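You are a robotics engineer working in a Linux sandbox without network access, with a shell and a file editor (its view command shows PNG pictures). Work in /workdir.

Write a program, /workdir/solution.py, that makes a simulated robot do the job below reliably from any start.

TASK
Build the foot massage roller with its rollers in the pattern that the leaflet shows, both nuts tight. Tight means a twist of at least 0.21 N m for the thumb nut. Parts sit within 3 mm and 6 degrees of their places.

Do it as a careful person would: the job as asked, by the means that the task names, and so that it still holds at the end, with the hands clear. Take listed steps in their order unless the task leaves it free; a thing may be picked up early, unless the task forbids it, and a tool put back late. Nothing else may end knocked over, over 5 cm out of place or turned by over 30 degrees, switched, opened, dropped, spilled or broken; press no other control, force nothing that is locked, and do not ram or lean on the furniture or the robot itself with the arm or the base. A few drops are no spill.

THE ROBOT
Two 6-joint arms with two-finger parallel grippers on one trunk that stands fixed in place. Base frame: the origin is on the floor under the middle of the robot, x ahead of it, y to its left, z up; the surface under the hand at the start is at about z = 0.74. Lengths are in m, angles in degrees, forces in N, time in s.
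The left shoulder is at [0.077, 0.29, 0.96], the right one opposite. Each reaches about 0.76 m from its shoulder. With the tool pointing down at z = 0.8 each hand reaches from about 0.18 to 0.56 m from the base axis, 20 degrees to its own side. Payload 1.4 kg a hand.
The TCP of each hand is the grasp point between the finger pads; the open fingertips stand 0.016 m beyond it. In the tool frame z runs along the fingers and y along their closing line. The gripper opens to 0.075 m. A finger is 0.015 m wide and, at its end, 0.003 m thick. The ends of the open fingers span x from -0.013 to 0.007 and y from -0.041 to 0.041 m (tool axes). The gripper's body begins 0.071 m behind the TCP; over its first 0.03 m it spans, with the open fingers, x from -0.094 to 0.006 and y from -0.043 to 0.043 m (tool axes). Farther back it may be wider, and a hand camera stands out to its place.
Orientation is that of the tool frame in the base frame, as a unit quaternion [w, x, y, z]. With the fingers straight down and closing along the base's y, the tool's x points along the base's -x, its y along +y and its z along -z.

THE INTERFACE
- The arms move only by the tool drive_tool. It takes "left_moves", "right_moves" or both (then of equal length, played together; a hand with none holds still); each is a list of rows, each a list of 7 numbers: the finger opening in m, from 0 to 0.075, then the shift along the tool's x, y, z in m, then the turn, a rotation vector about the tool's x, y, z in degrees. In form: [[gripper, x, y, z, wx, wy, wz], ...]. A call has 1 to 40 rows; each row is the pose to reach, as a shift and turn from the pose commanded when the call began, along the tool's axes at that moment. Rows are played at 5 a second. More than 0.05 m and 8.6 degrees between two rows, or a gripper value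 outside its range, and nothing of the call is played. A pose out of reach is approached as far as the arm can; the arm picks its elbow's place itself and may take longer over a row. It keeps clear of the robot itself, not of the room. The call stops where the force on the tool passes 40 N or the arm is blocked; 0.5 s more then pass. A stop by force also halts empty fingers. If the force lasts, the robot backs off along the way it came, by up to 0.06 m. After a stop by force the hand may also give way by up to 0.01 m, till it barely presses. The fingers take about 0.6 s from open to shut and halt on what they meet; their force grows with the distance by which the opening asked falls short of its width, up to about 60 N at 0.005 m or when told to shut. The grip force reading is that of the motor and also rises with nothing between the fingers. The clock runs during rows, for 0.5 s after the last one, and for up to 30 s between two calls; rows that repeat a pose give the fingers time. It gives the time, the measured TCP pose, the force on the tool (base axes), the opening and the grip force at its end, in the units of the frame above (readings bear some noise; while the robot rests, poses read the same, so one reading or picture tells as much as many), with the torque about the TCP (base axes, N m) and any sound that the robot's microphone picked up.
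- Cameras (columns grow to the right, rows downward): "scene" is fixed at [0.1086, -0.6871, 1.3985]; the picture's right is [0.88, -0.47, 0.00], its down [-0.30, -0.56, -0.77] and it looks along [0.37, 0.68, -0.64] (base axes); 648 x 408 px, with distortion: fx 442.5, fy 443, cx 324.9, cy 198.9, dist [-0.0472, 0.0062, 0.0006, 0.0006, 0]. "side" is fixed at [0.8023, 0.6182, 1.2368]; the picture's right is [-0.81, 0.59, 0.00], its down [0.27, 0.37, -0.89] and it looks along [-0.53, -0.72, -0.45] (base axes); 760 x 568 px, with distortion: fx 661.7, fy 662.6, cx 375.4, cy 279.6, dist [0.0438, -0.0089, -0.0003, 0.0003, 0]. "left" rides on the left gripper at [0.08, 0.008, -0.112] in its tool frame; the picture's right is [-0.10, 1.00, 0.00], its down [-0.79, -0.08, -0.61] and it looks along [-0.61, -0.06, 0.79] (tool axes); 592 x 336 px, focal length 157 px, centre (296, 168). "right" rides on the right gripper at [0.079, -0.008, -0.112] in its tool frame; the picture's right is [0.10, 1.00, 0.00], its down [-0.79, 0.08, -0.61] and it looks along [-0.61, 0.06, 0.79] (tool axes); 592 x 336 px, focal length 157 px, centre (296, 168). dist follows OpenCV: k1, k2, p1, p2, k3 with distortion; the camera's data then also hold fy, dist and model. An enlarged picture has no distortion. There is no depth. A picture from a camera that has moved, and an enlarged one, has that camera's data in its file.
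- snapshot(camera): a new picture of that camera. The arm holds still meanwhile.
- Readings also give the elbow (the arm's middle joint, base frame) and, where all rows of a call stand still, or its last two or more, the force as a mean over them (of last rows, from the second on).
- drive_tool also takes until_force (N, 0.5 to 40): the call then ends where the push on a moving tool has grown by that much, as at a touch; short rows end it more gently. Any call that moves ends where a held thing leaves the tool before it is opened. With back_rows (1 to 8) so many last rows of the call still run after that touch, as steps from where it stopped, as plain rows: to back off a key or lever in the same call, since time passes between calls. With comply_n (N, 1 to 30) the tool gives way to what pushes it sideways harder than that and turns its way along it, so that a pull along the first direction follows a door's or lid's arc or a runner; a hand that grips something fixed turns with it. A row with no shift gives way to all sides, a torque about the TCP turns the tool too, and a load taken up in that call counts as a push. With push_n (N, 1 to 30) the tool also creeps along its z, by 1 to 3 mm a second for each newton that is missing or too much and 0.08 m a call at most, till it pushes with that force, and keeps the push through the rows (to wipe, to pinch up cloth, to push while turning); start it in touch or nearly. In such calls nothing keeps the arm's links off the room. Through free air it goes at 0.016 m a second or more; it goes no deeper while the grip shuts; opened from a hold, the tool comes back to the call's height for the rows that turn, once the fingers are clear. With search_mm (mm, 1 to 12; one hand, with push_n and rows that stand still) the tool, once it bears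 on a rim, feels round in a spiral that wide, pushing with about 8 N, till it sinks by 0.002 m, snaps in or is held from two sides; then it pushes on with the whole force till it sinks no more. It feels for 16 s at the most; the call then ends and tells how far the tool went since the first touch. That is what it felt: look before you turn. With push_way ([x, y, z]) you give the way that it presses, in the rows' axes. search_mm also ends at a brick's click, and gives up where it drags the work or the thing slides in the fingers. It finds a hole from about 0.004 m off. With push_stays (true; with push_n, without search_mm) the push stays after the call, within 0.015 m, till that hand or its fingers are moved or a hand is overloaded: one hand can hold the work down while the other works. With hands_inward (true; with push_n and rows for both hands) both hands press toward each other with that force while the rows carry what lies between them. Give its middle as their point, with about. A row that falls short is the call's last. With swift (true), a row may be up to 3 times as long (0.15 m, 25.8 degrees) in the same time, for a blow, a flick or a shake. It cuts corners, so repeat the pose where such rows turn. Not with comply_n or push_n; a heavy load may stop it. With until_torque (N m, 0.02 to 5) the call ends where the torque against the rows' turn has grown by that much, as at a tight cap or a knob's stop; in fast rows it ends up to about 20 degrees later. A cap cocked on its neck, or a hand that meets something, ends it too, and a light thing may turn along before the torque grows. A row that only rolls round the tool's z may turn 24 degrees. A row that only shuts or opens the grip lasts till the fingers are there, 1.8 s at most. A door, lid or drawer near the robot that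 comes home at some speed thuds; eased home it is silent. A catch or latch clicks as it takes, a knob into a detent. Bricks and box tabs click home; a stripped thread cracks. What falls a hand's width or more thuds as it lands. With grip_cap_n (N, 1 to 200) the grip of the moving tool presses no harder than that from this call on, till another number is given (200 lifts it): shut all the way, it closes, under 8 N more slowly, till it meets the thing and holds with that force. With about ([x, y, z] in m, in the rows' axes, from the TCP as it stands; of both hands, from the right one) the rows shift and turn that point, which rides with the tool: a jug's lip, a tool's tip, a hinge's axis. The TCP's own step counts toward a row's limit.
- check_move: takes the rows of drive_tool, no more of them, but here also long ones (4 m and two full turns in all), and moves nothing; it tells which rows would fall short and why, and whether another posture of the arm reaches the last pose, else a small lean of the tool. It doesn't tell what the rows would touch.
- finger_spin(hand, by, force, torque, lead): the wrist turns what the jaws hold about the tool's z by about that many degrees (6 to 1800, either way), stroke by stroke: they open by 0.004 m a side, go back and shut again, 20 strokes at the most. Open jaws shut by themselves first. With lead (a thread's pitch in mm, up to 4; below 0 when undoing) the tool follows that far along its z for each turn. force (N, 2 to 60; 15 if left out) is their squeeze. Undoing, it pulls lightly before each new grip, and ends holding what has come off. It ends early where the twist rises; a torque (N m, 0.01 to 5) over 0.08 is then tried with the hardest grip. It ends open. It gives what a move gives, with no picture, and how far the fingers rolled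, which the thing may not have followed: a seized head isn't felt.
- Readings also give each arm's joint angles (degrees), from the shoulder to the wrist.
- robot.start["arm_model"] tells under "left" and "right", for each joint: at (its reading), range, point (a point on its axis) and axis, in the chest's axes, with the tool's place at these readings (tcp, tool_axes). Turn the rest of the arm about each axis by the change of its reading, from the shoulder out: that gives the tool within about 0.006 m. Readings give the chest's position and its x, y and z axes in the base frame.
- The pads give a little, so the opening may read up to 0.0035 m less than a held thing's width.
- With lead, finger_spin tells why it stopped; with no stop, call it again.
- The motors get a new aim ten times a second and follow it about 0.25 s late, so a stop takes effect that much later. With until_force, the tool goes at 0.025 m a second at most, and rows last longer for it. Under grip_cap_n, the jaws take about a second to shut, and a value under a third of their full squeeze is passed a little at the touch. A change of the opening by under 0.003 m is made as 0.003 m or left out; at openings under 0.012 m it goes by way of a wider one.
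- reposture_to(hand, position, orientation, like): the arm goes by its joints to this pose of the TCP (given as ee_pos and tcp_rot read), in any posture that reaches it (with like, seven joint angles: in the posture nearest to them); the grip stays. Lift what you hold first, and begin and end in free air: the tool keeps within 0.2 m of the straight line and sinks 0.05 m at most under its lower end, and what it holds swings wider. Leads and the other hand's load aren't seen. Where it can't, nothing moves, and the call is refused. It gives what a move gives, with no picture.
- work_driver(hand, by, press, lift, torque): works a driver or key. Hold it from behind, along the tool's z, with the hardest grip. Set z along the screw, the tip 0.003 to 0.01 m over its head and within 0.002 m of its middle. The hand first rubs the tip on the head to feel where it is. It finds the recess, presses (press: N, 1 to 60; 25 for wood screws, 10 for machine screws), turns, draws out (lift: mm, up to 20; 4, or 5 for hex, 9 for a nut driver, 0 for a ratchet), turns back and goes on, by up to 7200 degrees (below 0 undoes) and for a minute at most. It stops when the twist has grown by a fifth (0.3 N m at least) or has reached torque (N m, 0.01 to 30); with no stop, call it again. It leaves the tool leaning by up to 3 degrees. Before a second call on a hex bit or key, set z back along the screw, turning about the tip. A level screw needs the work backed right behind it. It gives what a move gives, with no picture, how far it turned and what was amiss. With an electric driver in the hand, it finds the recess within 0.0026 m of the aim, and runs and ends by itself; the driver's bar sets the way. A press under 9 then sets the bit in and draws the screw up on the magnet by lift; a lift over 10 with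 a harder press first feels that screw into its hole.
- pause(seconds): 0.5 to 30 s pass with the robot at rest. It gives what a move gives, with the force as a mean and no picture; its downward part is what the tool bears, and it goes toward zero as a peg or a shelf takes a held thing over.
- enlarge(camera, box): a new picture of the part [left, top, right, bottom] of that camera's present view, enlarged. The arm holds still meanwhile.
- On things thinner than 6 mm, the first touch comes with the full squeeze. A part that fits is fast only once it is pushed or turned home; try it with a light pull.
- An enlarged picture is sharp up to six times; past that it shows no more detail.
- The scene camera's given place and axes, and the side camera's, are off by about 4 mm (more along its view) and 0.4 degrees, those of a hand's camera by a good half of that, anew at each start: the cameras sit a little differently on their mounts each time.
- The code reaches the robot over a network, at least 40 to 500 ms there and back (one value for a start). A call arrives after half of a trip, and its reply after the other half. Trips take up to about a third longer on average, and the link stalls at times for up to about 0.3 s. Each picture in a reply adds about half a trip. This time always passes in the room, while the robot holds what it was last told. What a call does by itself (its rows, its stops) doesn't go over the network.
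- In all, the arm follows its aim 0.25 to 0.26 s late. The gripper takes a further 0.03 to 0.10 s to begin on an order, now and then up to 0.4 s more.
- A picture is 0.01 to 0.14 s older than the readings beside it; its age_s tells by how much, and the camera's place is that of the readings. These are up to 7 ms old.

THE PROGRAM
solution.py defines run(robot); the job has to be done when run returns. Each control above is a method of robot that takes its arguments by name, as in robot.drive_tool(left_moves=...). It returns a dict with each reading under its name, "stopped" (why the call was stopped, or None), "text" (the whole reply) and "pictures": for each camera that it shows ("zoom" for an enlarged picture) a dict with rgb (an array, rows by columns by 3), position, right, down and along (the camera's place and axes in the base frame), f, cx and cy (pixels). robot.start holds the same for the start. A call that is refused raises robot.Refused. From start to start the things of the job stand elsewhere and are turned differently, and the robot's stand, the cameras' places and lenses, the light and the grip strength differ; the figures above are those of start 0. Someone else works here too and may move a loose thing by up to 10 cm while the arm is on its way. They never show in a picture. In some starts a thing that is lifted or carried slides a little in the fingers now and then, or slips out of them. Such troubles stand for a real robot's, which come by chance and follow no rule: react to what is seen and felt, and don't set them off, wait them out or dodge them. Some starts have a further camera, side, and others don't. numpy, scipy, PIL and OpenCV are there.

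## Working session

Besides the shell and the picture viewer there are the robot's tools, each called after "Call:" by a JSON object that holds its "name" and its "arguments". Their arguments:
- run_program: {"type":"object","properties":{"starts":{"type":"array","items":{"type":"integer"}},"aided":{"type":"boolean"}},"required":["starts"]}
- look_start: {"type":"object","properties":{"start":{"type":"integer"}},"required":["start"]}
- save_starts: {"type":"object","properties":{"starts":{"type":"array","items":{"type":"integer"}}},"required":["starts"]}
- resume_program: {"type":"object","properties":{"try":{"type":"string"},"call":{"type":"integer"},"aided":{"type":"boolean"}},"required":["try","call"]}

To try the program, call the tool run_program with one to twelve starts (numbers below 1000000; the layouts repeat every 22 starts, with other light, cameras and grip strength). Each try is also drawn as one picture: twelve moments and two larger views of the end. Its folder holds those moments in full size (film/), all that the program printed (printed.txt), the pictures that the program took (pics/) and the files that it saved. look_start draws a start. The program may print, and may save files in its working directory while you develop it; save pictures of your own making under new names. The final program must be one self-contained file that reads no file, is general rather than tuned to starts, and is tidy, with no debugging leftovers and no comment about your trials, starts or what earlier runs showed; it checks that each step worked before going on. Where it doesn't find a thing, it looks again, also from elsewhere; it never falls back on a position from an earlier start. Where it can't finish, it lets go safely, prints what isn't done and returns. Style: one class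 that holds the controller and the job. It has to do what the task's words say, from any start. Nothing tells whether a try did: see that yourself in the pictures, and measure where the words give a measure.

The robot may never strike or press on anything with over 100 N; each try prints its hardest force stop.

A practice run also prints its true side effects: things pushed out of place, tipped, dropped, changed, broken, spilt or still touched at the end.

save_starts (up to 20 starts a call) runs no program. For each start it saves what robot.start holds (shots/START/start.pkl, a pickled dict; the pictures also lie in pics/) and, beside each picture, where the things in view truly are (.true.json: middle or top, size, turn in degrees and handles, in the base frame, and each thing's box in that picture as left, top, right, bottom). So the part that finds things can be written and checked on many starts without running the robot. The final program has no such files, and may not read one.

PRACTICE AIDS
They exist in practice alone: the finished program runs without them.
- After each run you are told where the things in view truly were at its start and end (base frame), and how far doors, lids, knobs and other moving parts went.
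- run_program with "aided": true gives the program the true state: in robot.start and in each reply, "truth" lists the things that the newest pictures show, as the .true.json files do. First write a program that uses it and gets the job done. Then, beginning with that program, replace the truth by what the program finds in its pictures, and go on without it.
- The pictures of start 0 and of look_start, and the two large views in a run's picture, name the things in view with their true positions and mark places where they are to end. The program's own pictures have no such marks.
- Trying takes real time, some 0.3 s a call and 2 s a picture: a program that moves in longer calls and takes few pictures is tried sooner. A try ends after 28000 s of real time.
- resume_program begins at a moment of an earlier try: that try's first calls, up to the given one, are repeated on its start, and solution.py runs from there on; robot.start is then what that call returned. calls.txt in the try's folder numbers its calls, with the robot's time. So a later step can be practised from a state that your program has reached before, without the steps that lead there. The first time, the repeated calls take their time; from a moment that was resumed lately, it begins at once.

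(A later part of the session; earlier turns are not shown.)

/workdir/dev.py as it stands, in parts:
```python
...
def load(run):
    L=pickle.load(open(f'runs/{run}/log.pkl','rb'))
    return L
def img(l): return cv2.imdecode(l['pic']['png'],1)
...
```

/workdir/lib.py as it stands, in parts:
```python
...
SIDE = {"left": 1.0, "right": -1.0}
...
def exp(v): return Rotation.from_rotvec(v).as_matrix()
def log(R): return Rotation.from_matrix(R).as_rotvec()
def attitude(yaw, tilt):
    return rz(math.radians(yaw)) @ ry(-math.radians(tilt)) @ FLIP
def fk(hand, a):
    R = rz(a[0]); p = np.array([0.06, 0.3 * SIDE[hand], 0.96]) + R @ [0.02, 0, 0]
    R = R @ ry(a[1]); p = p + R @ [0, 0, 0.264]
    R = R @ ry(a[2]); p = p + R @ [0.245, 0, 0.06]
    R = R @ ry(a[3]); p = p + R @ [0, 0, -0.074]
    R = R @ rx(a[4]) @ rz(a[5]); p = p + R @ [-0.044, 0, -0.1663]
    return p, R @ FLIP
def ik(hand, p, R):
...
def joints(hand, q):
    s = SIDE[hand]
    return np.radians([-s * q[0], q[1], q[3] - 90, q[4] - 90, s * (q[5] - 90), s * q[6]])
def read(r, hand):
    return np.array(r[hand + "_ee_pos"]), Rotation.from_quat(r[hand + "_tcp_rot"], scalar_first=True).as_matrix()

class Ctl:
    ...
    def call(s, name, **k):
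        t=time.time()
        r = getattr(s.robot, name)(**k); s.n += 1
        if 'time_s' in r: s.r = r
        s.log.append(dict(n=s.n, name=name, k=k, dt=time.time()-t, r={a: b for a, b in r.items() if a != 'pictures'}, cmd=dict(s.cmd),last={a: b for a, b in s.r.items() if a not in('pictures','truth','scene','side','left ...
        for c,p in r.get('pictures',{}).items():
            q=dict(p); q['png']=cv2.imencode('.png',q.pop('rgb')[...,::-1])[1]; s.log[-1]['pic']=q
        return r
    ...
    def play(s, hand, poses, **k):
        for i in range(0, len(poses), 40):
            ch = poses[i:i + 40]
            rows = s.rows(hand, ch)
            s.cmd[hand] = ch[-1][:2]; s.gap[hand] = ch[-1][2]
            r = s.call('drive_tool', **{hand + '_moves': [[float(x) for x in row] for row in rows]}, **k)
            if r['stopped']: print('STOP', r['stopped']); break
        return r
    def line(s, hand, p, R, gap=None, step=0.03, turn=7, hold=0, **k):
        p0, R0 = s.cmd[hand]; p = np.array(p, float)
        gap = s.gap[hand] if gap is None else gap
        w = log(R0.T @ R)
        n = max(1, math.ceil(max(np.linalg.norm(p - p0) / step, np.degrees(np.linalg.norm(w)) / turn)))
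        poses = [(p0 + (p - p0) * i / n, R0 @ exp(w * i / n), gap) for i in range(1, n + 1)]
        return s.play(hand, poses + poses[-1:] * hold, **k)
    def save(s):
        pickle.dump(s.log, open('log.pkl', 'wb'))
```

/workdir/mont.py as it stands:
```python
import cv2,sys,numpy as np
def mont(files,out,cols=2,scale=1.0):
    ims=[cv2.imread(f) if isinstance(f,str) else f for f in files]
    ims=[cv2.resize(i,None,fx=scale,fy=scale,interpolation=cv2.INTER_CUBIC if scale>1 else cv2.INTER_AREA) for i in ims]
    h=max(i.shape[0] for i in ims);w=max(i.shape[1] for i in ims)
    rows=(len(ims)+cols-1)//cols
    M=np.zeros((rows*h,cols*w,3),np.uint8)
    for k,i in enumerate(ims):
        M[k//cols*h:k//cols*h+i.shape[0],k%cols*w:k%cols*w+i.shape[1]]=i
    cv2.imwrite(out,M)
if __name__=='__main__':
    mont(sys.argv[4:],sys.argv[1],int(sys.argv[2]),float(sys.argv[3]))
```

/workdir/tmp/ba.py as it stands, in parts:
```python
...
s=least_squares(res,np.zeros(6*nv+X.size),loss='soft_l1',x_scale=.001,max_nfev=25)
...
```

```bash
cd /workdir; cat >> tmp/ba.py <<'E'
k=0;ims=[]
for j,v in enumerate(views):
    n=len(v['i']);r=s.fun[k:k+2*n].reshape(-1,2)*.3;k+=2*n
    if len(sys.argv)==2 and j%3==0: print(v['l']['n'],dict(zip(v['i'].tolist(),np.linalg.norm(r,axis=1).round(1).tolist())))
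print(((P-X)*1e3).round(1)[10:].tolist())
E
./py tmp/ba.py 005_start0 2>/dev/null | tail -n +11; cat runs/005_start0/pics/02*_zoom.json | head -c 900
```

```text
3 {2: 0.3, 3: 0.2, 8: 0.4, 9: 1.2, 10: 0.4, 12: 0.3, 14: 3.7, 19: 0.4}
18 {2: 0.7, 4: 0.3, 5: 0.2, 6: 0.4, 7: 0.8, 10: 0.3, 12: 1.3, 16: 0.2, 17: 0.4, 19: 1.4}
24 {1: 0.0, 2: 0.2, 3: 0.4, 4: 1.1, 5: 0.5, 6: 0.1, 7: 0.5, 10: 0.2, 14: 1.1, 17: 0.1, 19: 0.5}
30 {0: 0.4, 2: 0.3, 3: 0.4, 4: 0.9, 5: 0.6, 6: 0.3, 7: 0.3, 8: 0.7, 10: 0.5, 12: 0.7, 14: 0.5, 19: 0.9}
36 {3: 0.3, 4: 0.4, 5: 0.0, 6: 0.3, 7: 0.7, 10: 0.1, 17: 0.3, 19: 0.8}
42 {3: 1.1, 4: 0.0, 5: 0.1, 6: 0.1, 7: 0.1, 8: 0.2, 10: 0.5, 17: 0.4}
48 {2: 0.7, 3: 0.4, 4: 0.1, 5: 0.1, 6: 0.2, 7: 0.1, 8: 0.4, 10: 0.4, 12: 0.2, 17: 0.7, 19: 0.5}
54 {0: 0.3, 1: 0.4, 2: 0.4, 3: 0.6, 4: 0.6, 5: 0.2, 6: 0.6, 7: 1.2, 10: 0.1, 12: 0.3, 19: 0.5}
60 {0: 0.3, 1: 0.2, 2: 0.2, 3: 0.3, 4: 1.0, 5: 0.6, 6: 0.3, 7: 0.2, 8: 0.9, 10: 0.3, 12: 0.7, 19: 0.5}
69 {0: 0.2, 1: 0.2, 2: 0.2, 3: 0.3, 4: 0.6, 5: 0.4, 6: 0.3, 7: 0.1, 8: 0.1, 9: 0.3, 11: 0.2, 12: 0.0, 19: 0.3}
78 {0: 0.1, 1: 0.4, 2: 0.2, 3: 0.3, 4: 0.8, 5: 0.4, 6: 0.2, 7: 0.1, 8: 0.2, 9: 0.3, 11: 0.1, 12: 0.3, 19: 0.3}
87 {0: 0.2, 1: 0.3, 2: 0.3, 3: 0.4, 4: 0.9, 5: 0.5, 6: 0.1, 7: 0.1, 8: 0.1, 9: 0.3, 11: 0.0, 12: 0.1, 19: 0.3}
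96 {0: 0.2, 1: 0.2, 2: 0.4, 3: 0.4, 4: 0.7, 5: 0.4, 6: 0.1, 7: 0.1, 8: 0.2, 9: 0.5, 11: 0.1, 12: 0.2, 19: 0.3}
172 {0: 0.9, 1: 0.9, 2: 0.7, 3: 0.8, 5: 0.1, 6: 0.3, 7: 0.4, 8: 0.4, 9: 0.4, 15: 0.1, 18: 0.2}
178 {0: 0.6, 1: 0.6, 2: 0.7, 3: 0.6, 5: 0.6, 6: 0.4, 7: 0.3, 8: 0.2, 9: 0.2, 15: 0.3}
186 {0: 1.2, 2: 1.0, 5: 0.1, 6: 0.2, 7: 0.2, 8: 0.1, 9: 0.1, 15: 0.1, 18: 0.5}
192 {0: 0.5, 1: 0.3, 2: 0.3, 3: 0.2, 4: 0.5, 5: 0.3, 6: 0.1, 7: 0.1, 8: 0.6, 9: 1.3}
200 {0: 0.3, 1: 0.5, 2: 0.7, 3: 1.0, 5: 0.6, 6: 0.6, 7: 0.5, 8: 0.3, 9: 0.1, 15: 0.4}
208 {0: 0.6, 1: 0.5, 2: 0.4, 3: 0.5, 5: 0.3, 6: 0.1, 7: 0.1, 8: 0.1, 9: 0.3, 12: 0.4, 15: 0.0, 19: 0.4}
243 {0: 0.3, 1: 0.4, 2: 0.5, 3: 0.3, 5: 1.1, 10: 0.9, 12: 1.3}
[[-0.1, -0.4, -0.0], [-0.2, 0.1, 0.2], [-0.3, 0.7, -1.4], [0.9, -1.0, 0.1], [0.1, 1.0, 0.2], [0.6, 0.1, 0.5], [0.5, 0.1, 0.2], [-0.0, -0.6, -0.2], [0.1, 0.7, -1.1], [-0.5, 0.1, -1.2]]
{"position": [0.2083, 0.1424, 1.0081], "right": [0.6248, 0.7798, 0.0382], "down": [0.3128, -0.2949, 0.9029], "along": [0.7153, -0.5522, -0.4282], "f": 314.7, "cx": 296.0, "cy": 336.0, "age_s": 0.128}{"position": [0.3278, 0.1348, 1.0536], "right": [0.8867, 0.4611, 0.0356], "down": [0.2641, -0.568, 0.7795], "along": [0.3796, -0.6817, -0.6254], "f": 314.7, "cx": 296.0, "cy": 336.0, "age_s": 0.1}{"position": [0.226, -0.1063, 1.0308], "right": [-0.3038, 0.9526, 0.0193], "down": [0.5185, 0.1483, 0.8421], "along": [0.7992, 0.2658, -0.539], "f": 314.7, "cx": 296.0, "cy": 336.0, "age_s": 0.107}{"position": [0.3047, 0.1096, 1.0487], "right": [0.6686, 0.7432, 0.025], "down": [0.5044, -0.4781, 0.7191], "along": [0.5464, -0.4682, -0.6945], "f": 314.7, "cx": 296.0, "cy": 336.0, "age_s": 0.123}
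```

```bash
cd /workdir; python3 - <<'E'
s=open('tmp/ba.py').read()
s=s.split("k=0;ims=[]")[0]
s+='''
def res2(x):
    K=x[-10:].reshape(2,5);x=x[:-10]
    P=X+x[6*nv:].reshape(-1,3);r=[]
    for j,v in enumerate(views):
        y=x[6*j:6*j+6];p=v['p'];h=v['l']['k']['camera'];k=K[int(h=='right')] if h in SIDE else np.zeros(5)
        d=(P[v['i']]-v['C']-y[:3])@(exp(y[3:])@v['R']);u=d[:,:2]/d[:,2:];r2=(u**2).sum(1)[:,None]
        u=u*(1+k[0]+k[3]*r2)*[1,1+k[4]]+k[1:3]
        r.append((u*p['f']+[p['cx'],p['cy']]-v['uv']).ravel()/.3)
    r.append((P-X)[10:].ravel()/.0003)
    return np.concatenate(r)
s=least_squares(res2,np.r_[s.x,np.zeros(10)],loss='soft_l1',x_scale=.001,max_nfev=25)
print(s.x[-10:].reshape(2,5),np.median(abs(s.fun))*.3)
'''
open('tmp/ba2.py','w').write(s)
E
./py tmp/ba2.py 005_start0 2>/dev/null | tail -n 2;./py tmp/ba2.py 005_start3 2>/dev/null | tail -n 2
cat > tmp/a.py <<'E'
from dev import *
ims=[]
for run in ('005_start0','005_start3'):
  D={l['n']:l for l in load(run) if 'pic' in l}
  ims+=[img(D[42])[100:260,0:300],img(D[178])[130:290,200:500]]
mont(ims,'tmp/m1.png',2,2.5)
E
./py tmp/a.py
```

```text
[[-0.0032 -0.0009 -0.0125  0.0001  0.0087]
 [-0.0103 -0.0017 -0.0154 -0.0027  0.0043]] 0.05600911875482951
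[[-0.0069 -0.001  -0.0248  0.0012  0.0174]
 [-0.0105  0.0016 -0.0175 -0.0019  0.0054]] 0.05403541845669224
```

View /workdir/tmp/m1.png

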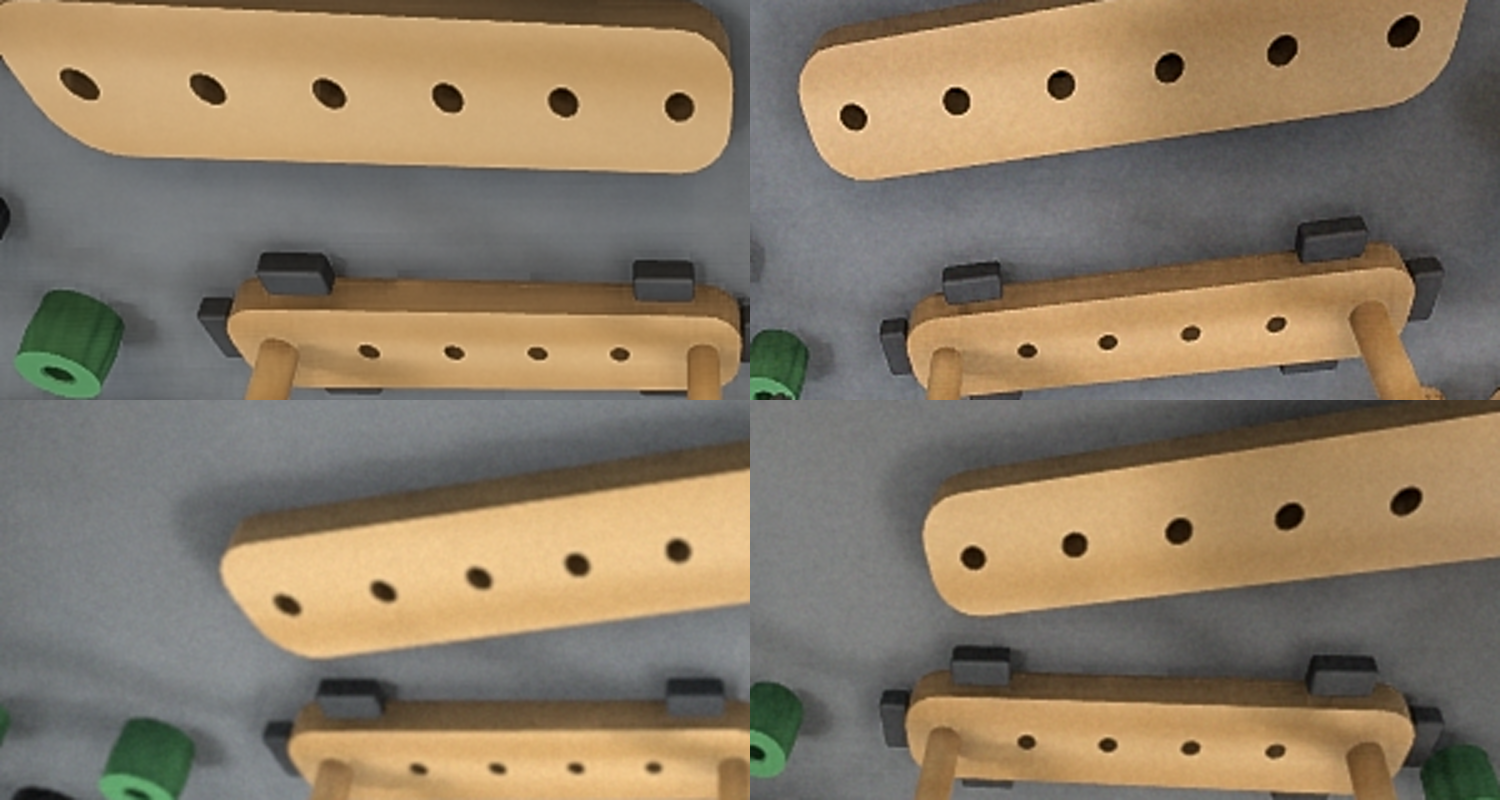

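```bash
cd /workdir; sed -i 's/^s=least_squares(res,np.zeros(6\*nv+X.size),loss=.soft_l1.,x_scale=.001,max_nfev=25)/s=least_squares(res,np.zeros(6*nv+X.size),method="lm",x_scale=.001)\ns=least_squares(res,s.x,loss="soft_l1",x_scale=.001,max_nfev=100)/' tmp/ba.py; ./py tmp/ba.py 005_start0 2>/dev/null | head -10;  ./py tmp/ba.py 005_start3 2>/dev/null | head -10; ./py tmp/fit2.py
```

```text
[[ 0.4501 -0.1212  0.7702]
 [ 0.4501 -0.0871  0.7702]
 [ 0.4501 -0.0531  0.7702]
 [ 0.4501 -0.019   0.7702]
 [ 0.3452 -0.1659  0.7684]
 [ 0.3453 -0.131   0.7682]
 [ 0.3453 -0.097   0.7682]
 [ 0.3453 -0.063   0.7682]
 [ 0.3453 -0.029   0.7682]
 [ 0.3453  0.006   0.7682]] 0.053491672460523006
[[ 0.4501 -0.1213  0.7702]
 [ 0.4501 -0.0873  0.77  ]
 [ 0.4501 -0.0533  0.77  ]
 [ 0.4501 -0.0192  0.7699]
 [ 0.3708 -0.1392  0.768 ]
 [ 0.3656 -0.1046  0.768 ]
 [ 0.3607 -0.071   0.7679]
 [ 0.3556 -0.0374  0.7678]
 [ 0.3506 -0.0037  0.7678]
 [ 0.3455  0.0309  0.7677]] 0.05445071380188438
005_start0 left all 22 rms [0.29 0.29 0.35 0.05 0.07 0.07]
   off [-0.66 -0.22 -0.49  0.96  2.81  3.71] back [ 0.17  0.04 -0.    0.02  0.11  0.05] comp [-0.    0.04  0.01  0.29 -0.12  0.  ] cam [-0.21  0.15 -2.06] [-0.19 -0.26 -0.01] [ 0.93 -0.76 -3.79]
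005_start0 left nobase 22 rms [0.34 0.29 0.37 0.05 0.07 0.07]
   off [-0.65  0.25 -0.28  0.46  2.81  3.7 ] back [0.17 0.04 0.01 0.02 0.11 0.05] comp [-0.    0.02  0.03  0.13 -0.13  0.  ] cam [-0.1   0.09 -1.09] [-0.19 -0.26 -0.01] [ 0.01 -0.   -0.01]
005_start0 left noback 22 rms [0.64 0.7  0.47 0.07 0.08 0.13]
005_start0 right all 18 rms [0.54 0.39 0.43 0.1  0.09 0.07]
   off [-0.37  0.37  0.49  1.25  1.23 -3.22] back [ 0.15  0.04 -0.    0.01  0.09  0.05] comp [ 0.   -0.    0.01  0.35 -0.55 -0.  ] cam [ 3.12  1.09 -3.74] [ 0.03 -0.19 -0.03] [ 7.92 -4.32  0.19]
005_start0 right nobase 18 rms [0.77 1.   0.56 0.13 0.1  0.08]
   off [-1.34  1.69 -1.83  1.39  1.17 -2.23] back [ 0.19 -0.   -0.11 -0.11  0.08  0.04] comp [ 0.   -0.05  0.26  0.13 -0.87  0.  ] cam [ 1.86  0.7  -4.58] [-0.1  -0.1  -0.02] [ 0.11 -0.04  0.01]
005_start0 right noback 18 rms [0.78 1.44 0.57 0.16 0.1  0.17]
005_start3 left all 22 rms [0.27 0.25 0.55 0.05 0.07 0.1 ]
   off [-0.16 -0.12  0.09 -1.2   0.97  0.62] back [0.16 0.03 0.01 0.03 0.1  0.02] comp [-0.    0.04 -0.04  0.48 -0.08  0.  ] cam [ 5.03  2.65 -4.76] [-0.14 -0.35 -0.07] [-6.43 -0.42  0.18]
005_start3 left nobase 22 rms [0.35 0.5  0.54 0.12 0.08 0.1 ]
   off [-0.75 -1.53  1.66 -1.06  0.99  1.19] back [0.17 0.05 0.02 0.04 0.11 0.03] comp [ 0.    0.12 -0.23  0.96  0.42  0.  ] cam [ 6.47  2.42 -2.81] [-0.27 -0.47 -0.06] [-0.08  0.01 -0.01]
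005_start3 left noback 22 rms [0.67 0.79 0.64 0.14 0.09 0.16]
005_start3 right all 33 rms [0.38 0.34 0.38 0.1  0.07 0.07]
   off [ 0.73 -1.35 -0.31  3.35 -2.26  3.12] back [ 0.17  0.04 -0.03  0.03  0.09  0.05] comp [-0.    0.09 -0.01  0.65  0.05  0.  ] cam [ 3.34  0.44 -1.59] [ 0.12 -0.05 -0.03] [ 10.84   5.26 -10.03]
005_start3 right nobase 33 rms [0.72 0.92 0.84 0.18 0.23 0.1 ]
   off [ 0.59  2.06 -3.68  1.64 -2.25  3.27] back [ 0.2  -0.01 -0.13 -0.07  0.08  0.06] comp [-0.   -0.07  0.57 -0.39 -1.87  0.  ] cam [ 1.54  0.84 -2.8 ] [ 0.14  0.34 -0.05] [0.28 0.25 0.02]
005_start3 right noback 33 rms [0.95 1.4  0.89 0.18 0.23 0.15]
```

```bash
cd /workdir; cat >> lib.py <<'E'

def jac(hand, a):
    p0, R0 = fk(hand, a)
    J = np.zeros((6, 6))
    for j in range(6):
        p, R = fk(hand, a + 1e-5 * np.eye(6)[j])
        J[:, j] = np.r_[p - p0, log(R @ R0.T)] / 1e-5
    return J
E
cat > tmp/a.py <<'E'
from dev import *
np.set_printoptions(precision=2)
for run in ('005_start0','005_start3'):
 L=load(run)
 for h in SIDE:
  E=[];T=[]
  for l in L:
    if l['name']=='drive_tool' and h+'_moves' in l['k']:
        p,R=l['cmd'][h]; a=ik(h,p,R); b=joints(h,l['r'][h+'_joint angles'])
        if a is None: break
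        if a[2]<-.7: continue
        E.append(b-a);T.append(jac(h,b).T@np.r_[l['r'][h+'_wrist_force'],l['r'][h+'_wrist_torque']])
  E=np.array(E)[:23];T=np.array(T)[:23]
  K=[np.polyfit(E[:,j],T[:,j],1) for j in range(6)]
  print(run,h,len(E),'k',np.array(K)[:,0],'b',np.array(K)[:,1],'res deg',np.degrees([np.std(T[:,j]-np.polyval(K[j],E[:,j]))/K[j][0] for j in range(6)]),'lag',np.degrees(np.median(abs(E),0)))
E
./py tmp/a.py
```

```text
005_start0 left 22 k [ 13.84 -23.64  95.83 -72.69  -1.43   5.18] b [ 0.05  0.12 -0.3  -0.16  0.01  0.  ] res deg [ 0.81 -0.74  0.3  -0.47 -3.22  0.89] lag [0.21 0.86 0.53 0.52 0.59 0.53]
005_start0 right 23 k [ 23.9  -27.91  87.72 -69.22   2.96   7.68] b [ 0.01  0.17 -0.15 -0.13 -0.01  0.02] res deg [ 0.46 -0.39  0.35 -0.41  2.43  0.79] lag [0.21 0.78 0.56 0.58 0.58 0.42]
005_start3 left 22 k [ 35.1  -28.25  77.07 -55.46  -6.63   7.1 ] b [-0.01  0.14 -0.07 -0.12 -0.01 -0.  ] res deg [ 0.29 -0.66  0.61 -0.87 -0.7   0.91] lag [0.25 0.83 0.63 0.54 0.48 0.47]
005_start3 right 23 k [ 29.82 -24.03  65.98 -50.22  -1.15   7.41] b [-0.03  0.19 -0.21 -0.14  0.   -0.  ] res deg [ 0.34 -0.77  0.49 -0.47 -5.61  0.58] lag [0.23 0.82 0.69 0.71 0.53 0.41]
```

```bash
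cd /workdir; cat > tmp/a.py <<'E'
from dev import *
np.set_printoptions(precision=2)
for run in ('005_start0','005_start3'):
 L=load(run)
 for h in SIDE:
  A=[];W=[]
  for l in L:
    if l['name']=='drive_tool' and h+'_moves' in l['k']:
        p,R=l['cmd'][h]; a=ik(h,p,R); b=joints(h,l['r'][h+'_joint angles'])
        if a is None: break
        if a[2]<-.7: continue
        Ji=np.linalg.inv(jac(h,b)).T
        A.append(np.c_[Ji*(b-a),Ji]);W.append(np.r_[l['r'][h+'_wrist_force'],l['r'][h+'_wrist_torque']])
  A=np.array(A);W=np.array(W)
  for sl in (slice(0,3),slice(3,6)):
    M=A[:,sl].reshape(-1,12);y=W[:,sl].ravel();x=np.linalg.lstsq(M,y)[0];print(run,h,len(A),x[:6],np.std(y),np.std(y-M@x))
E
./py tmp/a.py
cat > e3.py <<'E'
F=np.radians([.25,.9,.6,.55,.55,.45])
def run(robot):
    t0=time.time()
    c=Ctl(robot)
    rng=np.random.default_rng(1)
    # gripper portraits
    c.line('left',[.36,.20,1.0],attitude(-80,45),hold=2)
    for yaw in (-5,40,85,-50):
        c.line('right',[.38,-.03,.97],attitude(yaw,0),hold=2)
        c.call('snapshot',camera='left')
        c.call('enlarge',camera='left',box=[148,40,444,208])
        p=robot.start['pictures']['side']
        d=np.array([.38,-.03,1.08])-p['position']; z=d@p['along']; u=p['cx']+p['f']*d@p['right']/z; v=p['cy']+p['f']*d@p['down']/z; r=p['f']*.15/z
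        c.call('enlarge',camera='side',box=[int(u-r),max(0,int(v-r)),int(u+r),int(v+r)])
    c.line('left',[.25,.45,1.03],attitude(0,0))
    h='right'
    def go(As):
        c.play(h,[(*fk(h,a),.075) for a in As])
        return ik(h,*read(c.r,h))
    S={'none':[0,0],
       'fast2':[2,-1.8,1.6,-1.4,1.2,-1,.8,-.5,0],
       'fast3':[3,-2.7,2.4,-2.1,1.8,-1.5,1.2,-.9,0],
       'fast4':[4,-3.2,2.5,-1.8,1.2,0],
       'slow':[2,2,-1.7,-1.7,1.4,1.4,-1.15,-1.15,.95,.95,-.75,-.75,0]}
    for name,seq in S.items():
      for sg in ([1,1,-1,1,-1,-1],[1,1,1,1,1,1])[:1+(name=='fast3')]:
        E=[];D=[]
        for k in range(8):
            p=np.array([.42,-.1,.95])+rng.uniform(-.03,.03,3);R=attitude(rng.uniform(15,35),rng.uniform(20,30))
            c.line(h,p,R);a=ik(h,p,R)
            b=go([a+s*F*sg for s in seq])
            E.append(np.degrees(b-a));D.append((read(c.r,h)[0]-p)*1e3)
        print(name,np.mean(E,0).round(2),np.std(E,0).round(2),np.mean(D,0).round(1),np.std(D,0).round(1))
    print(time.time()-t0)
    c.save()
E
cat lib.py e3.py > solution.py
```

```text
005_start0 left 22 [14.88 30.91 26.26 -6.84  6.9   0.51] 2.4691898531223084 0.7994085097253367
005_start0 left 22 [-5.65  0.51 -0.24  2.3   3.1   4.49] 0.046448723666115986 0.024802908580567013
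005_start0 right 105 [ 32.7   23.78  30.25  -9.54 -36.16   7.42] 2.8161030309949844 1.486135378037344
005_start0 right 105 [-4.16 -0.43  0.39  1.95  3.91  3.72] 0.03677122452251023 0.025681137978286125
005_start3 left 22 [26.07 52.22 -4.87 22.75 52.02  2.46] 2.6645239325178736 1.3680958498882172
005_start3 left 22 [-6.46  1.47 -1.12  1.84  3.61  3.96] 0.042341911453838955 0.026732247201613636
005_start3 right 105 [26.25 40.87  1.08 29.59 33.03  0.04] 2.860621092705084 1.8285362435505828
005_start3 right 105 [-3.46  0.42 -0.59  2.68  4.6   4.01] 0.04235846261375948 0.0295397332599934
```

Call:
{"name": "run_program", "arguments": {"starts": [0,5]}}

```text
start 0: the program crashed; ended at 103 s after 68 calls; force stops 0; side effects: none; picture: runs/006_start0/film.png
truly, at the start (base frame, m): roller axle middle [0.53, -0.22, 0.814], turned -90.0 degrees; roller axle middle [0.53, -0.268, 0.814], turned -90.0 degrees; roller axle middle [0.53, -0.316, 0.814], turned -90.0 degrees; roller axle middle [0.53, -0.364, 0.814], turned -90.0 degrees; ribbed roller middle [0.478, 0.2, 0.768], turned 120.0 degrees; fluted roller middle [0.299, 0.296, 0.754], turned -176.0 degrees; fluted roller middle [0.333, -0.257, 0.768], turned 62.0 degrees; ribbed roller middle [0.522, 0.054, 0.768], turned -93.0 degrees; knobbly roller middle [0.344, 0.223, 0.768], turned -3.0 degrees; knobbly roller middle [0.392, 0.073, 0.768], turned 34.0 degrees; knobbly roller middle [0.386, -0.361, 0.768], turned 177.0 degrees; knobbly roller middle [0.591, 0.201, 0.754], turned -93.0 degrees; ribbed roller middle [0.34, 0.158, 0.768], turned -90.0 degrees; fluted roller middle [0.503, 0.247, 0.768], turned -5.0 degrees; fluted roller middle [0.45, -0.236, 0.768], turned -90.0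 degrees; ribbed roller middle [0.522, 0.102, 0.768], turned -12.0 degrees
truly, at the end (base frame, m): roller axle middle [0.53, -0.22, 0.814], turned -90.0 degrees; roller axle middle [0.53, -0.268, 0.814], turned -90.0 degrees; roller axle middle [0.53, -0.316, 0.814], turned -90.0 degrees; roller axle middle [0.53, -0.364, 0.814], turned -90.0 degrees; ribbed roller middle [0.478, 0.2, 0.768], turned 120.0 degrees; fluted roller middle [0.299, 0.296, 0.754], turned -176.0 degrees; fluted roller middle [0.333, -0.257, 0.768], turned 62.0 degrees; ribbed roller middle [0.522, 0.054, 0.768], turned -93.0 degrees; knobbly roller middle [0.344, 0.223, 0.768], turned -3.0 degrees; knobbly roller middle [0.392, 0.073, 0.768], turned 34.0 degrees; knobbly roller middle [0.386, -0.361, 0.768], turned 177.0 degrees; knobbly roller middle [0.591, 0.201, 0.754], turned -93.0 degrees; ribbed roller middle [0.34, 0.158, 0.768], turned -90.0 degrees; fluted roller middle [0.503, 0.247, 0.768], turned -5.0 degrees; fluted roller middle [0.45, -0.236, 0.768], turned -90.0 degrees; ribbed roller middle [0.522, 0.102, 0.768], turned -12.0 degrees
none [  4.29 -10.63  13.69   0.81 -13.98 -33.74] [1.52 2.64 3.18 2.41 2.59 1.2 ] [-55.4 -17.7  -3.4] [10.   5.9  2.2]
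fast2 [  6.23  -7.58   8.93   4.17 -15.78 -35.37] [2.3  2.01 2.49 2.25 2.14 1.67] [-50.2  -9.7  -2.5] [8.9 8.7 0.6]
fast3 [  6.08  -9.24  11.03   3.23 -15.02 -35.55] [1.39 2.15 2.56 1.81 1.75 1.04] [-56.2 -10.1  -2.3] [9.2 6.6 0.5]
Traceback (most recent call last):
  File "solution.py", line 124, in run
    b=go([a+s*F*sg for s in seq])
  File "solution.py", line 111, in go
    c.play(h,[(*fk(h,a),.075) for a in As])
    ~~~~~~^^^^^^^^^^^^^^^^^^^^^^^^^^^^^^^^^
  File "solution.py", line 74, in play
    r = s.call('drive_tool', **{hand + '_moves': [[float(x) for x in row] for row in rows]}, **k)
  File "solution.py", line 60, in call
    r = getattr(s.robot, name)(**k); s.n += 1
Refused: row 2 steps farther than a row can; nothing moved

start 5: the program crashed; ended at 101 s after 68 calls; force stops 0; side effects: none; picture: runs/006_start5/film.png
truly, at the start (base frame, m): roller axle middle [0.48, -0.27, 0.814], turned -90.0 degrees; roller axle middle [0.48, -0.318, 0.814], turned -90.0 degrees; roller axle middle [0.48, -0.366, 0.814], turned -90.0 degrees; roller axle middle [0.48, -0.414, 0.814], turned -90.0 degrees; ribbed roller middle [0.443, 0.021, 0.768], turned -115.0 degrees; fluted roller middle [0.343, 0.24, 0.754], turned 1.0 degrees; fluted roller middle [0.353, -0.318, 0.768], turned -101.0 degrees; ribbed roller middle [0.27, 0.025, 0.768], turned 2.0 degrees; knobbly roller middle [0.326, 0.044, 0.768], turned -168.0 degrees; knobbly roller middle [0.222, 0.183, 0.754], turned 90.0 degrees; knobbly roller middle [0.4, -0.41, 0.768], turned -90.0 degrees; knobbly roller middle [0.442, 0.193, 0.768], turned 115.0 degrees; ribbed roller middle [0.323, 0.136, 0.768], turned 49.0 degrees; fluted roller middle [0.265, 0.082, 0.768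], turned 14.0 degrees; fluted roller middle [0.407, -0.32, 0.768], turned 134.0 degrees; ribbed roller middle [0.438, 0.08, 0.768], turned -4.0 degrees
truly, at the end (base frame, m): roller axle middle [0.48, -0.27, 0.814], turned -90.0 degrees; roller axle middle [0.48, -0.318, 0.814], turned -90.0 degrees; roller axle middle [0.48, -0.366, 0.814], turned -90.0 degrees; roller axle middle [0.48, -0.414, 0.814], turned -90.0 degrees; ribbed roller middle [0.443, 0.021, 0.768], turned -115.0 degrees; fluted roller middle [0.343, 0.24, 0.754], turned 1.0 degrees; fluted roller middle [0.353, -0.318, 0.768], turned -101.0 degrees; ribbed roller middle [0.27, 0.025, 0.768], turned 2.0 degrees; knobbly roller middle [0.326, 0.044, 0.768], turned -168.0 degrees; knobbly roller middle [0.222, 0.183, 0.754], turned 90.0 degrees; knobbly roller middle [0.4, -0.41, 0.768], turned -90.0 degrees; knobbly roller middle [0.442, 0.193, 0.768], turned 115.0 degrees; ribbed roller middle [0.323, 0.136, 0.768], turned 49.0 degrees; fluted roller middle [0.265, 0.082, 0.768], turned 14.0 degrees; fluted roller middle [0.407, -0.32, 0.768], turned 134.0 degrees; ribbed roller middle [0.438, 0.08, 0.768], turned -4.0 degrees
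none [  0.6   -9.61  12.48  -1.62  -9.2  -20.83] [0.79 1.88 2.19 1.42 1.54 0.62] [-37.6 -28.1  -1.9] [6.9 4.6 2.2]
fast2 [  1.92  -8.09   9.48   0.56 -10.5  -21.87] [1.32 1.31 1.64 1.44 1.33 0.95] [-34.2 -22.9  -0.5] [6.7 5.5 0.7]
fast3 [  1.64  -8.98  10.71   0.09  -9.8  -21.82] [0.89 1.45 1.78 1.19 1.08 0.74] [-38.5 -23.4  -0.6] [6.4 5.2 0.7]
Traceback (most recent call last):
  File "solution.py", line 124, in run
    b=go([a+s*F*sg for s in seq])
  File "solution.py", line 111, in go
    c.play(h,[(*fk(h,a),.075) for a in As])
    ~~~~~~^^^^^^^^^^^^^^^^^^^^^^^^^^^^^^^^^
  File "solution.py", line 74, in play
    r = s.call('drive_tool', **{hand + '_moves': [[float(x) for x in row] for row in rows]}, **k)
  File "solution.py", line 60, in call
    r = getattr(s.robot, name)(**k); s.n += 1
Refused: row 2 steps farther than a row can; nothing moved
```

```bash
cd /workdir; ./py -c "
from dev import *
for y in (-5,40,85,-50): 
    a=ik('right',np.array([.38,-.03,.97]),attitude(y,0));print(y,np.degrees(a))
"; ls runs/006_start0/pics | grep png | tr '\n' ' '; head -20 runs/006_start0/calls.txt | tr '\n' ';'; python3 mont.py tmp/m1.png 4 0.65 $(ls runs/006_start0/pics/*zoom.png)
```

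```text
-5 [ 36.1877  45.0153 -45.8761   0.8608  -0.     -41.1877]
40 [ 40.1412  50.8392 -56.4303   5.5911  -0.      -0.1412]
85 [ 44.1013  45.0808 -45.9917   0.9109  -0.      40.8987]
-50 [ 34.1551  34.8593 -28.7701  -6.0892  -0.     -84.1551]
000_left.png 000_right.png 000_scene.png 000_side.png 004_left.png 005_zoom.png 006_zoom.png 008_left.png 009_zoom.png 010_zoom.png 013_left.png 014_zoom.png 015_zoom.png 018_left.png 019_zoom.png 020_zoom.png 1 3.7 s drive_tool;2 5.4 s drive_tool;3 5.6 s snapshot;4 6.0 s enlarge;5 6.3 s enlarge;6 7.8 s drive_tool;7 8.0 s snapshot;8 8.3 s enlarge;9 8.7 s enlarge;10 11.4 s drive_tool;11 11.6 s snapshot;12 12.0 s enlarge;13 12.3 s enlarge;14 17.6 s drive_tool;15 17.9 s snapshot;16 18.2 s enlarge;17 18.6 s enlarge;18 22.1 s drive_tool;19 25.5 s drive_tool;20 26.6 s drive_tool;
```

View /workdir/tmp/m1.png

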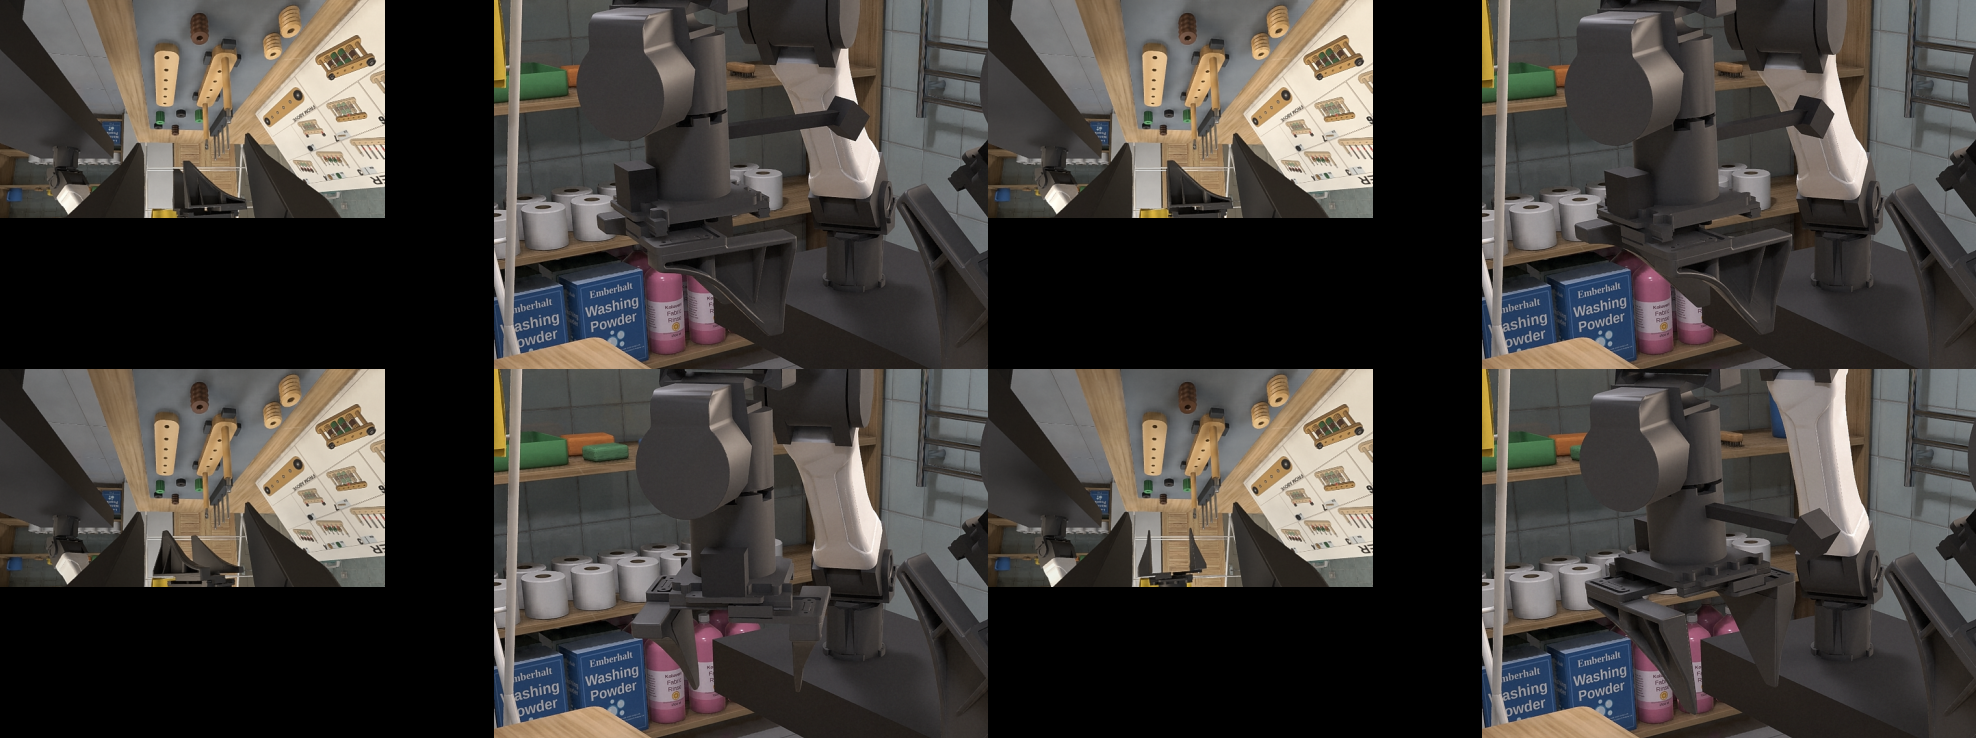

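```bash
cd /workdir; cat > e3.py <<'E'
F=np.radians([.25,.9,.6,.55,.55,.45])
def run(robot):
    t0=time.time()
    c=Ctl(robot)
    rng=np.random.default_rng(1)
    c.line('left',[.38,.12,1.06],attitude(-85,50),hold=2)
    for yaw in (0,-50):
        c.line('right',[.38,-.03,.95],attitude(yaw,15),hold=2)
        c.call('enlarge',camera='left',box=[222,40,370,170])
    c.line('left',[.25,.45,1.03],attitude(0,0))
    h='right'
    def go(As):
        c.play(h,[(*fk(h,a),.075) for a in As])
        return ik(h,*read(c.r,h))
    S={'none':[0,0],
       'fast2':[2,-1.8,1.6,-1.4,1.2,-1,.8,-.5,0],
       'fast3':[3,-2.7,2.4,-2.1,1.8,-1.5,1.2,-.9,0],
       'fast4':[3.5,-2.8,2.1,-1.5,1.0,0],
       'long':[(-1)**k*(3-k*.15) for k in range(16)]+[0],
       'slow':[2,2,-1.7,-1.7,1.4,1.4,-1.15,-1.15,.95,.95,-.75,-.75,0]}
    for name,seq in S.items():
        sg=np.array([1,1,-1,1,-1,-1])
        E=[];D=[]
        for k in range(8):
            p=np.array([.42,-.1,.95])+rng.uniform(-.03,.03,3);R=attitude(rng.uniform(15,35),rng.uniform(20,30))
            c.line(h,p,R);a=ik(h,p,R)
            b=go([a+s*F*sg for s in seq])
            E.append(np.degrees(b-a));D.append((read(c.r,h)[0]-p)*1e3)
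        print(name,np.mean(E,0).round(2),np.std(E,0).round(2),np.mean(D,0).round(1),np.std(D,0).round(1))
    print(time.time()-t0)
    c.save()
E
cat lib.py e3.py > solution.py
```

```text
(no output)
```

Call:
{"name": "run_program", "arguments": {"starts": [0,5], "aided": true}}

```text
start 0: the program ran to its end; ended at 196 s after 102 calls; force stops 0; side effects: none; picture: runs/007_start0/film.png
truly, at the start (base frame, m): roller axle middle [0.53, -0.22, 0.814], turned -90.0 degrees; roller axle middle [0.53, -0.268, 0.814], turned -90.0 degrees; roller axle middle [0.53, -0.316, 0.814], turned -90.0 degrees; roller axle middle [0.53, -0.364, 0.814], turned -90.0 degrees; ribbed roller middle [0.478, 0.2, 0.768], turned 120.0 degrees; fluted roller middle [0.299, 0.296, 0.754], turned -176.0 degrees; fluted roller middle [0.333, -0.257, 0.768], turned 62.0 degrees; ribbed roller middle [0.522, 0.054, 0.768], turned -93.0 degrees; knobbly roller middle [0.344, 0.223, 0.768], turned -3.0 degrees; knobbly roller middle [0.392, 0.073, 0.768], turned 34.0 degrees; knobbly roller middle [0.386, -0.361, 0.768], turned 177.0 degrees; knobbly roller middle [0.591, 0.201, 0.754], turned -93.0 degrees; ribbed roller middle [0.34, 0.158, 0.768], turned -90.0 degrees; fluted roller middle [0.503, 0.247, 0.768], turned -5.0 degrees; fluted roller middle [0.45, -0.236, 0.768], turned -90.0 degrees; ribbed roller middle [0.522, 0.102, 0.768], turned -12.0 degrees
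truly, at the end (base frame, m): roller axle middle [0.53, -0.22, 0.814], turned -90.0 degrees; roller axle middle [0.53, -0.268, 0.814], turned -90.0 degrees; roller axle middle [0.53, -0.316, 0.814], turned -90.0 degrees; roller axle middle [0.53, -0.364, 0.814], turned -90.0 degrees; ribbed roller middle [0.478, 0.2, 0.768], turned 120.0 degrees; fluted roller middle [0.299, 0.296, 0.754], turned -176.0 degrees; fluted roller middle [0.333, -0.257, 0.768], turned 62.0 degrees; ribbed roller middle [0.522, 0.054, 0.768], turned -93.0 degrees; knobbly roller middle [0.344, 0.223, 0.768], turned -3.0 degrees; knobbly roller middle [0.392, 0.073, 0.768], turned 34.0 degrees; knobbly roller middle [0.386, -0.361, 0.768], turned 177.0 degrees; knobbly roller middle [0.591, 0.201, 0.754], turned -93.0 degrees; ribbed roller middle [0.34, 0.158, 0.768], turned -90.0 degrees; fluted roller middle [0.503, 0.247, 0.768], turned -5.0 degrees; fluted roller middle [0.45, -0.236, 0.768], turned -90.0 degrees; ribbed roller middle [0.522, 0.102, 0.768], turned -12.0 degrees
none [ 0.14  0.41  0.15 -0.01 -0.08 -0.1 ] [0.12 0.67 0.61 0.45 0.64 0.48] [-1.   0.4 -3.6] [1.3 1.4 5.1]
fast2 [ 0.01  0.1   0.15 -0.01  0.01 -0.06] [0.07 0.1  0.16 0.14 0.12 0.11] [-0.6 -0.2 -1.5] [0.7 0.3 0.7]
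fast3 [ 0.06  0.11  0.18 -0.06  0.02 -0.08] [0.06 0.11 0.17 0.12 0.12 0.1 ] [-0.8  0.2 -1.7] [0.7 0.6 0.6]
fast4 [ 0.08  0.08  0.18  0.15 -0.15 -0.23] [0.07 0.11 0.22 0.25 0.12 0.07] [-1.4 -0.4 -1.7] [0.4 0.4 0.4]
long [ 0.05 -0.01  0.22 -0.03 -0.01 -0.08] [0.07 0.11 0.17 0.17 0.08 0.06] [-0.9 -0.1 -1.1] [0.4 0.5 0.3]
slow [ 0.05  0.09  0.16  0.04 -0.02 -0.04] [0.06 0.09 0.12 0.12 0.08 0.11] [-1.  -0.1 -1.5] [0.6 0.6 0.9]
142.296706199646

start 5: the program ran to its end; ended at 192 s after 102 calls; force stops 0; side effects: none; picture: runs/007_start5/film.png
truly, at the start (base frame, m): roller axle middle [0.48, -0.27, 0.814], turned -90.0 degrees; roller axle middle [0.48, -0.318, 0.814], turned -90.0 degrees; roller axle middle [0.48, -0.366, 0.814], turned -90.0 degrees; roller axle middle [0.48, -0.414, 0.814], turned -90.0 degrees; ribbed roller middle [0.443, 0.021, 0.768], turned -115.0 degrees; fluted roller middle [0.343, 0.24, 0.754], turned 1.0 degrees; fluted roller middle [0.353, -0.318, 0.768], turned -101.0 degrees; ribbed roller middle [0.27, 0.025, 0.768], turned 2.0 degrees; knobbly roller middle [0.326, 0.044, 0.768], turned -168.0 degrees; knobbly roller middle [0.222, 0.183, 0.754], turned 90.0 degrees; knobbly roller middle [0.4, -0.41, 0.768], turned -90.0 degrees; knobbly roller middle [0.442, 0.193, 0.768], turned 115.0 degrees; ribbed roller middle [0.323, 0.136, 0.768], turned 49.0 degrees; fluted roller middle [0.265, 0.082, 0.768], turned 14.0 degrees; fluted roller middle [0.407, -0.32, 0.768], turned 134.0 degrees; ribbed roller middle [0.438, 0.08, 0.768], turned -4.0 degrees
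truly, at the end (base frame, m): roller axle middle [0.48, -0.27, 0.814], turned -90.0 degrees; roller axle middle [0.48, -0.318, 0.814], turned -90.0 degrees; roller axle middle [0.48, -0.366, 0.814], turned -90.0 degrees; roller axle middle [0.48, -0.414, 0.814], turned -90.0 degrees; ribbed roller middle [0.443, 0.021, 0.768], turned -115.0 degrees; fluted roller middle [0.343, 0.24, 0.754], turned 1.0 degrees; fluted roller middle [0.353, -0.318, 0.768], turned -101.0 degrees; ribbed roller middle [0.27, 0.025, 0.768], turned 2.0 degrees; knobbly roller middle [0.326, 0.044, 0.768], turned -168.0 degrees; knobbly roller middle [0.222, 0.183, 0.754], turned 90.0 degrees; knobbly roller middle [0.4, -0.41, 0.768], turned -90.0 degrees; knobbly roller middle [0.442, 0.193, 0.768], turned 115.0 degrees; ribbed roller middle [0.323, 0.136, 0.768], turned 49.0 degrees; fluted roller middle [0.265, 0.082, 0.768], turned 14.0 degrees; fluted roller middle [0.407, -0.32, 0.768], turned 134.0 degrees; ribbed roller middle [0.438, 0.08, 0.768], turned -4.0 degrees
none [ 0.16  0.41  0.03 -0.01 -0.05  0.09] [0.16 0.74 0.7  0.58 0.57 0.44] [-0.6  0.8 -3. ] [0.8 1.3 4.3]
fast2 [ 0.04  0.15  0.08  0.03 -0.07  0.08] [0.12 0.12 0.13 0.13 0.11 0.08] [-0.4 -0.2 -1.5] [0.6 0.6 0.5]
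fast3 [ 0.07  0.13  0.01 -0.07 -0.07  0.03] [0.06 0.09 0.08 0.13 0.11 0.06] [ 0.1  0.3 -0.9] [0.4 0.5 0.7]
fast4 [ 0.12  0.14  0.03  0.02 -0.12 -0.06] [0.1  0.11 0.15 0.12 0.16 0.07] [-0.5  0.4 -1.2] [0.9 0.3 1. ]
long [ 0.07  0.06  0.13 -0.1   0.01  0.02] [0.07 0.05 0.09 0.12 0.14 0.07] [-0.4  0.3 -1. ] [0.3 0.4 0.5]
slow [ 0.12  0.01  0.11 -0.01 -0.07  0.1 ] [0.04 0.16 0.2  0.18 0.06 0.08] [-0.7  0.3 -0.6] [0.8 0.6 0.6]
141.40390372276306
```

```bash
cd /workdir; python3 mont.py tmp/m1.png 2 1.5 $(ls runs/007_start0/pics/*zoom.png)
```

```text
(no output)
```

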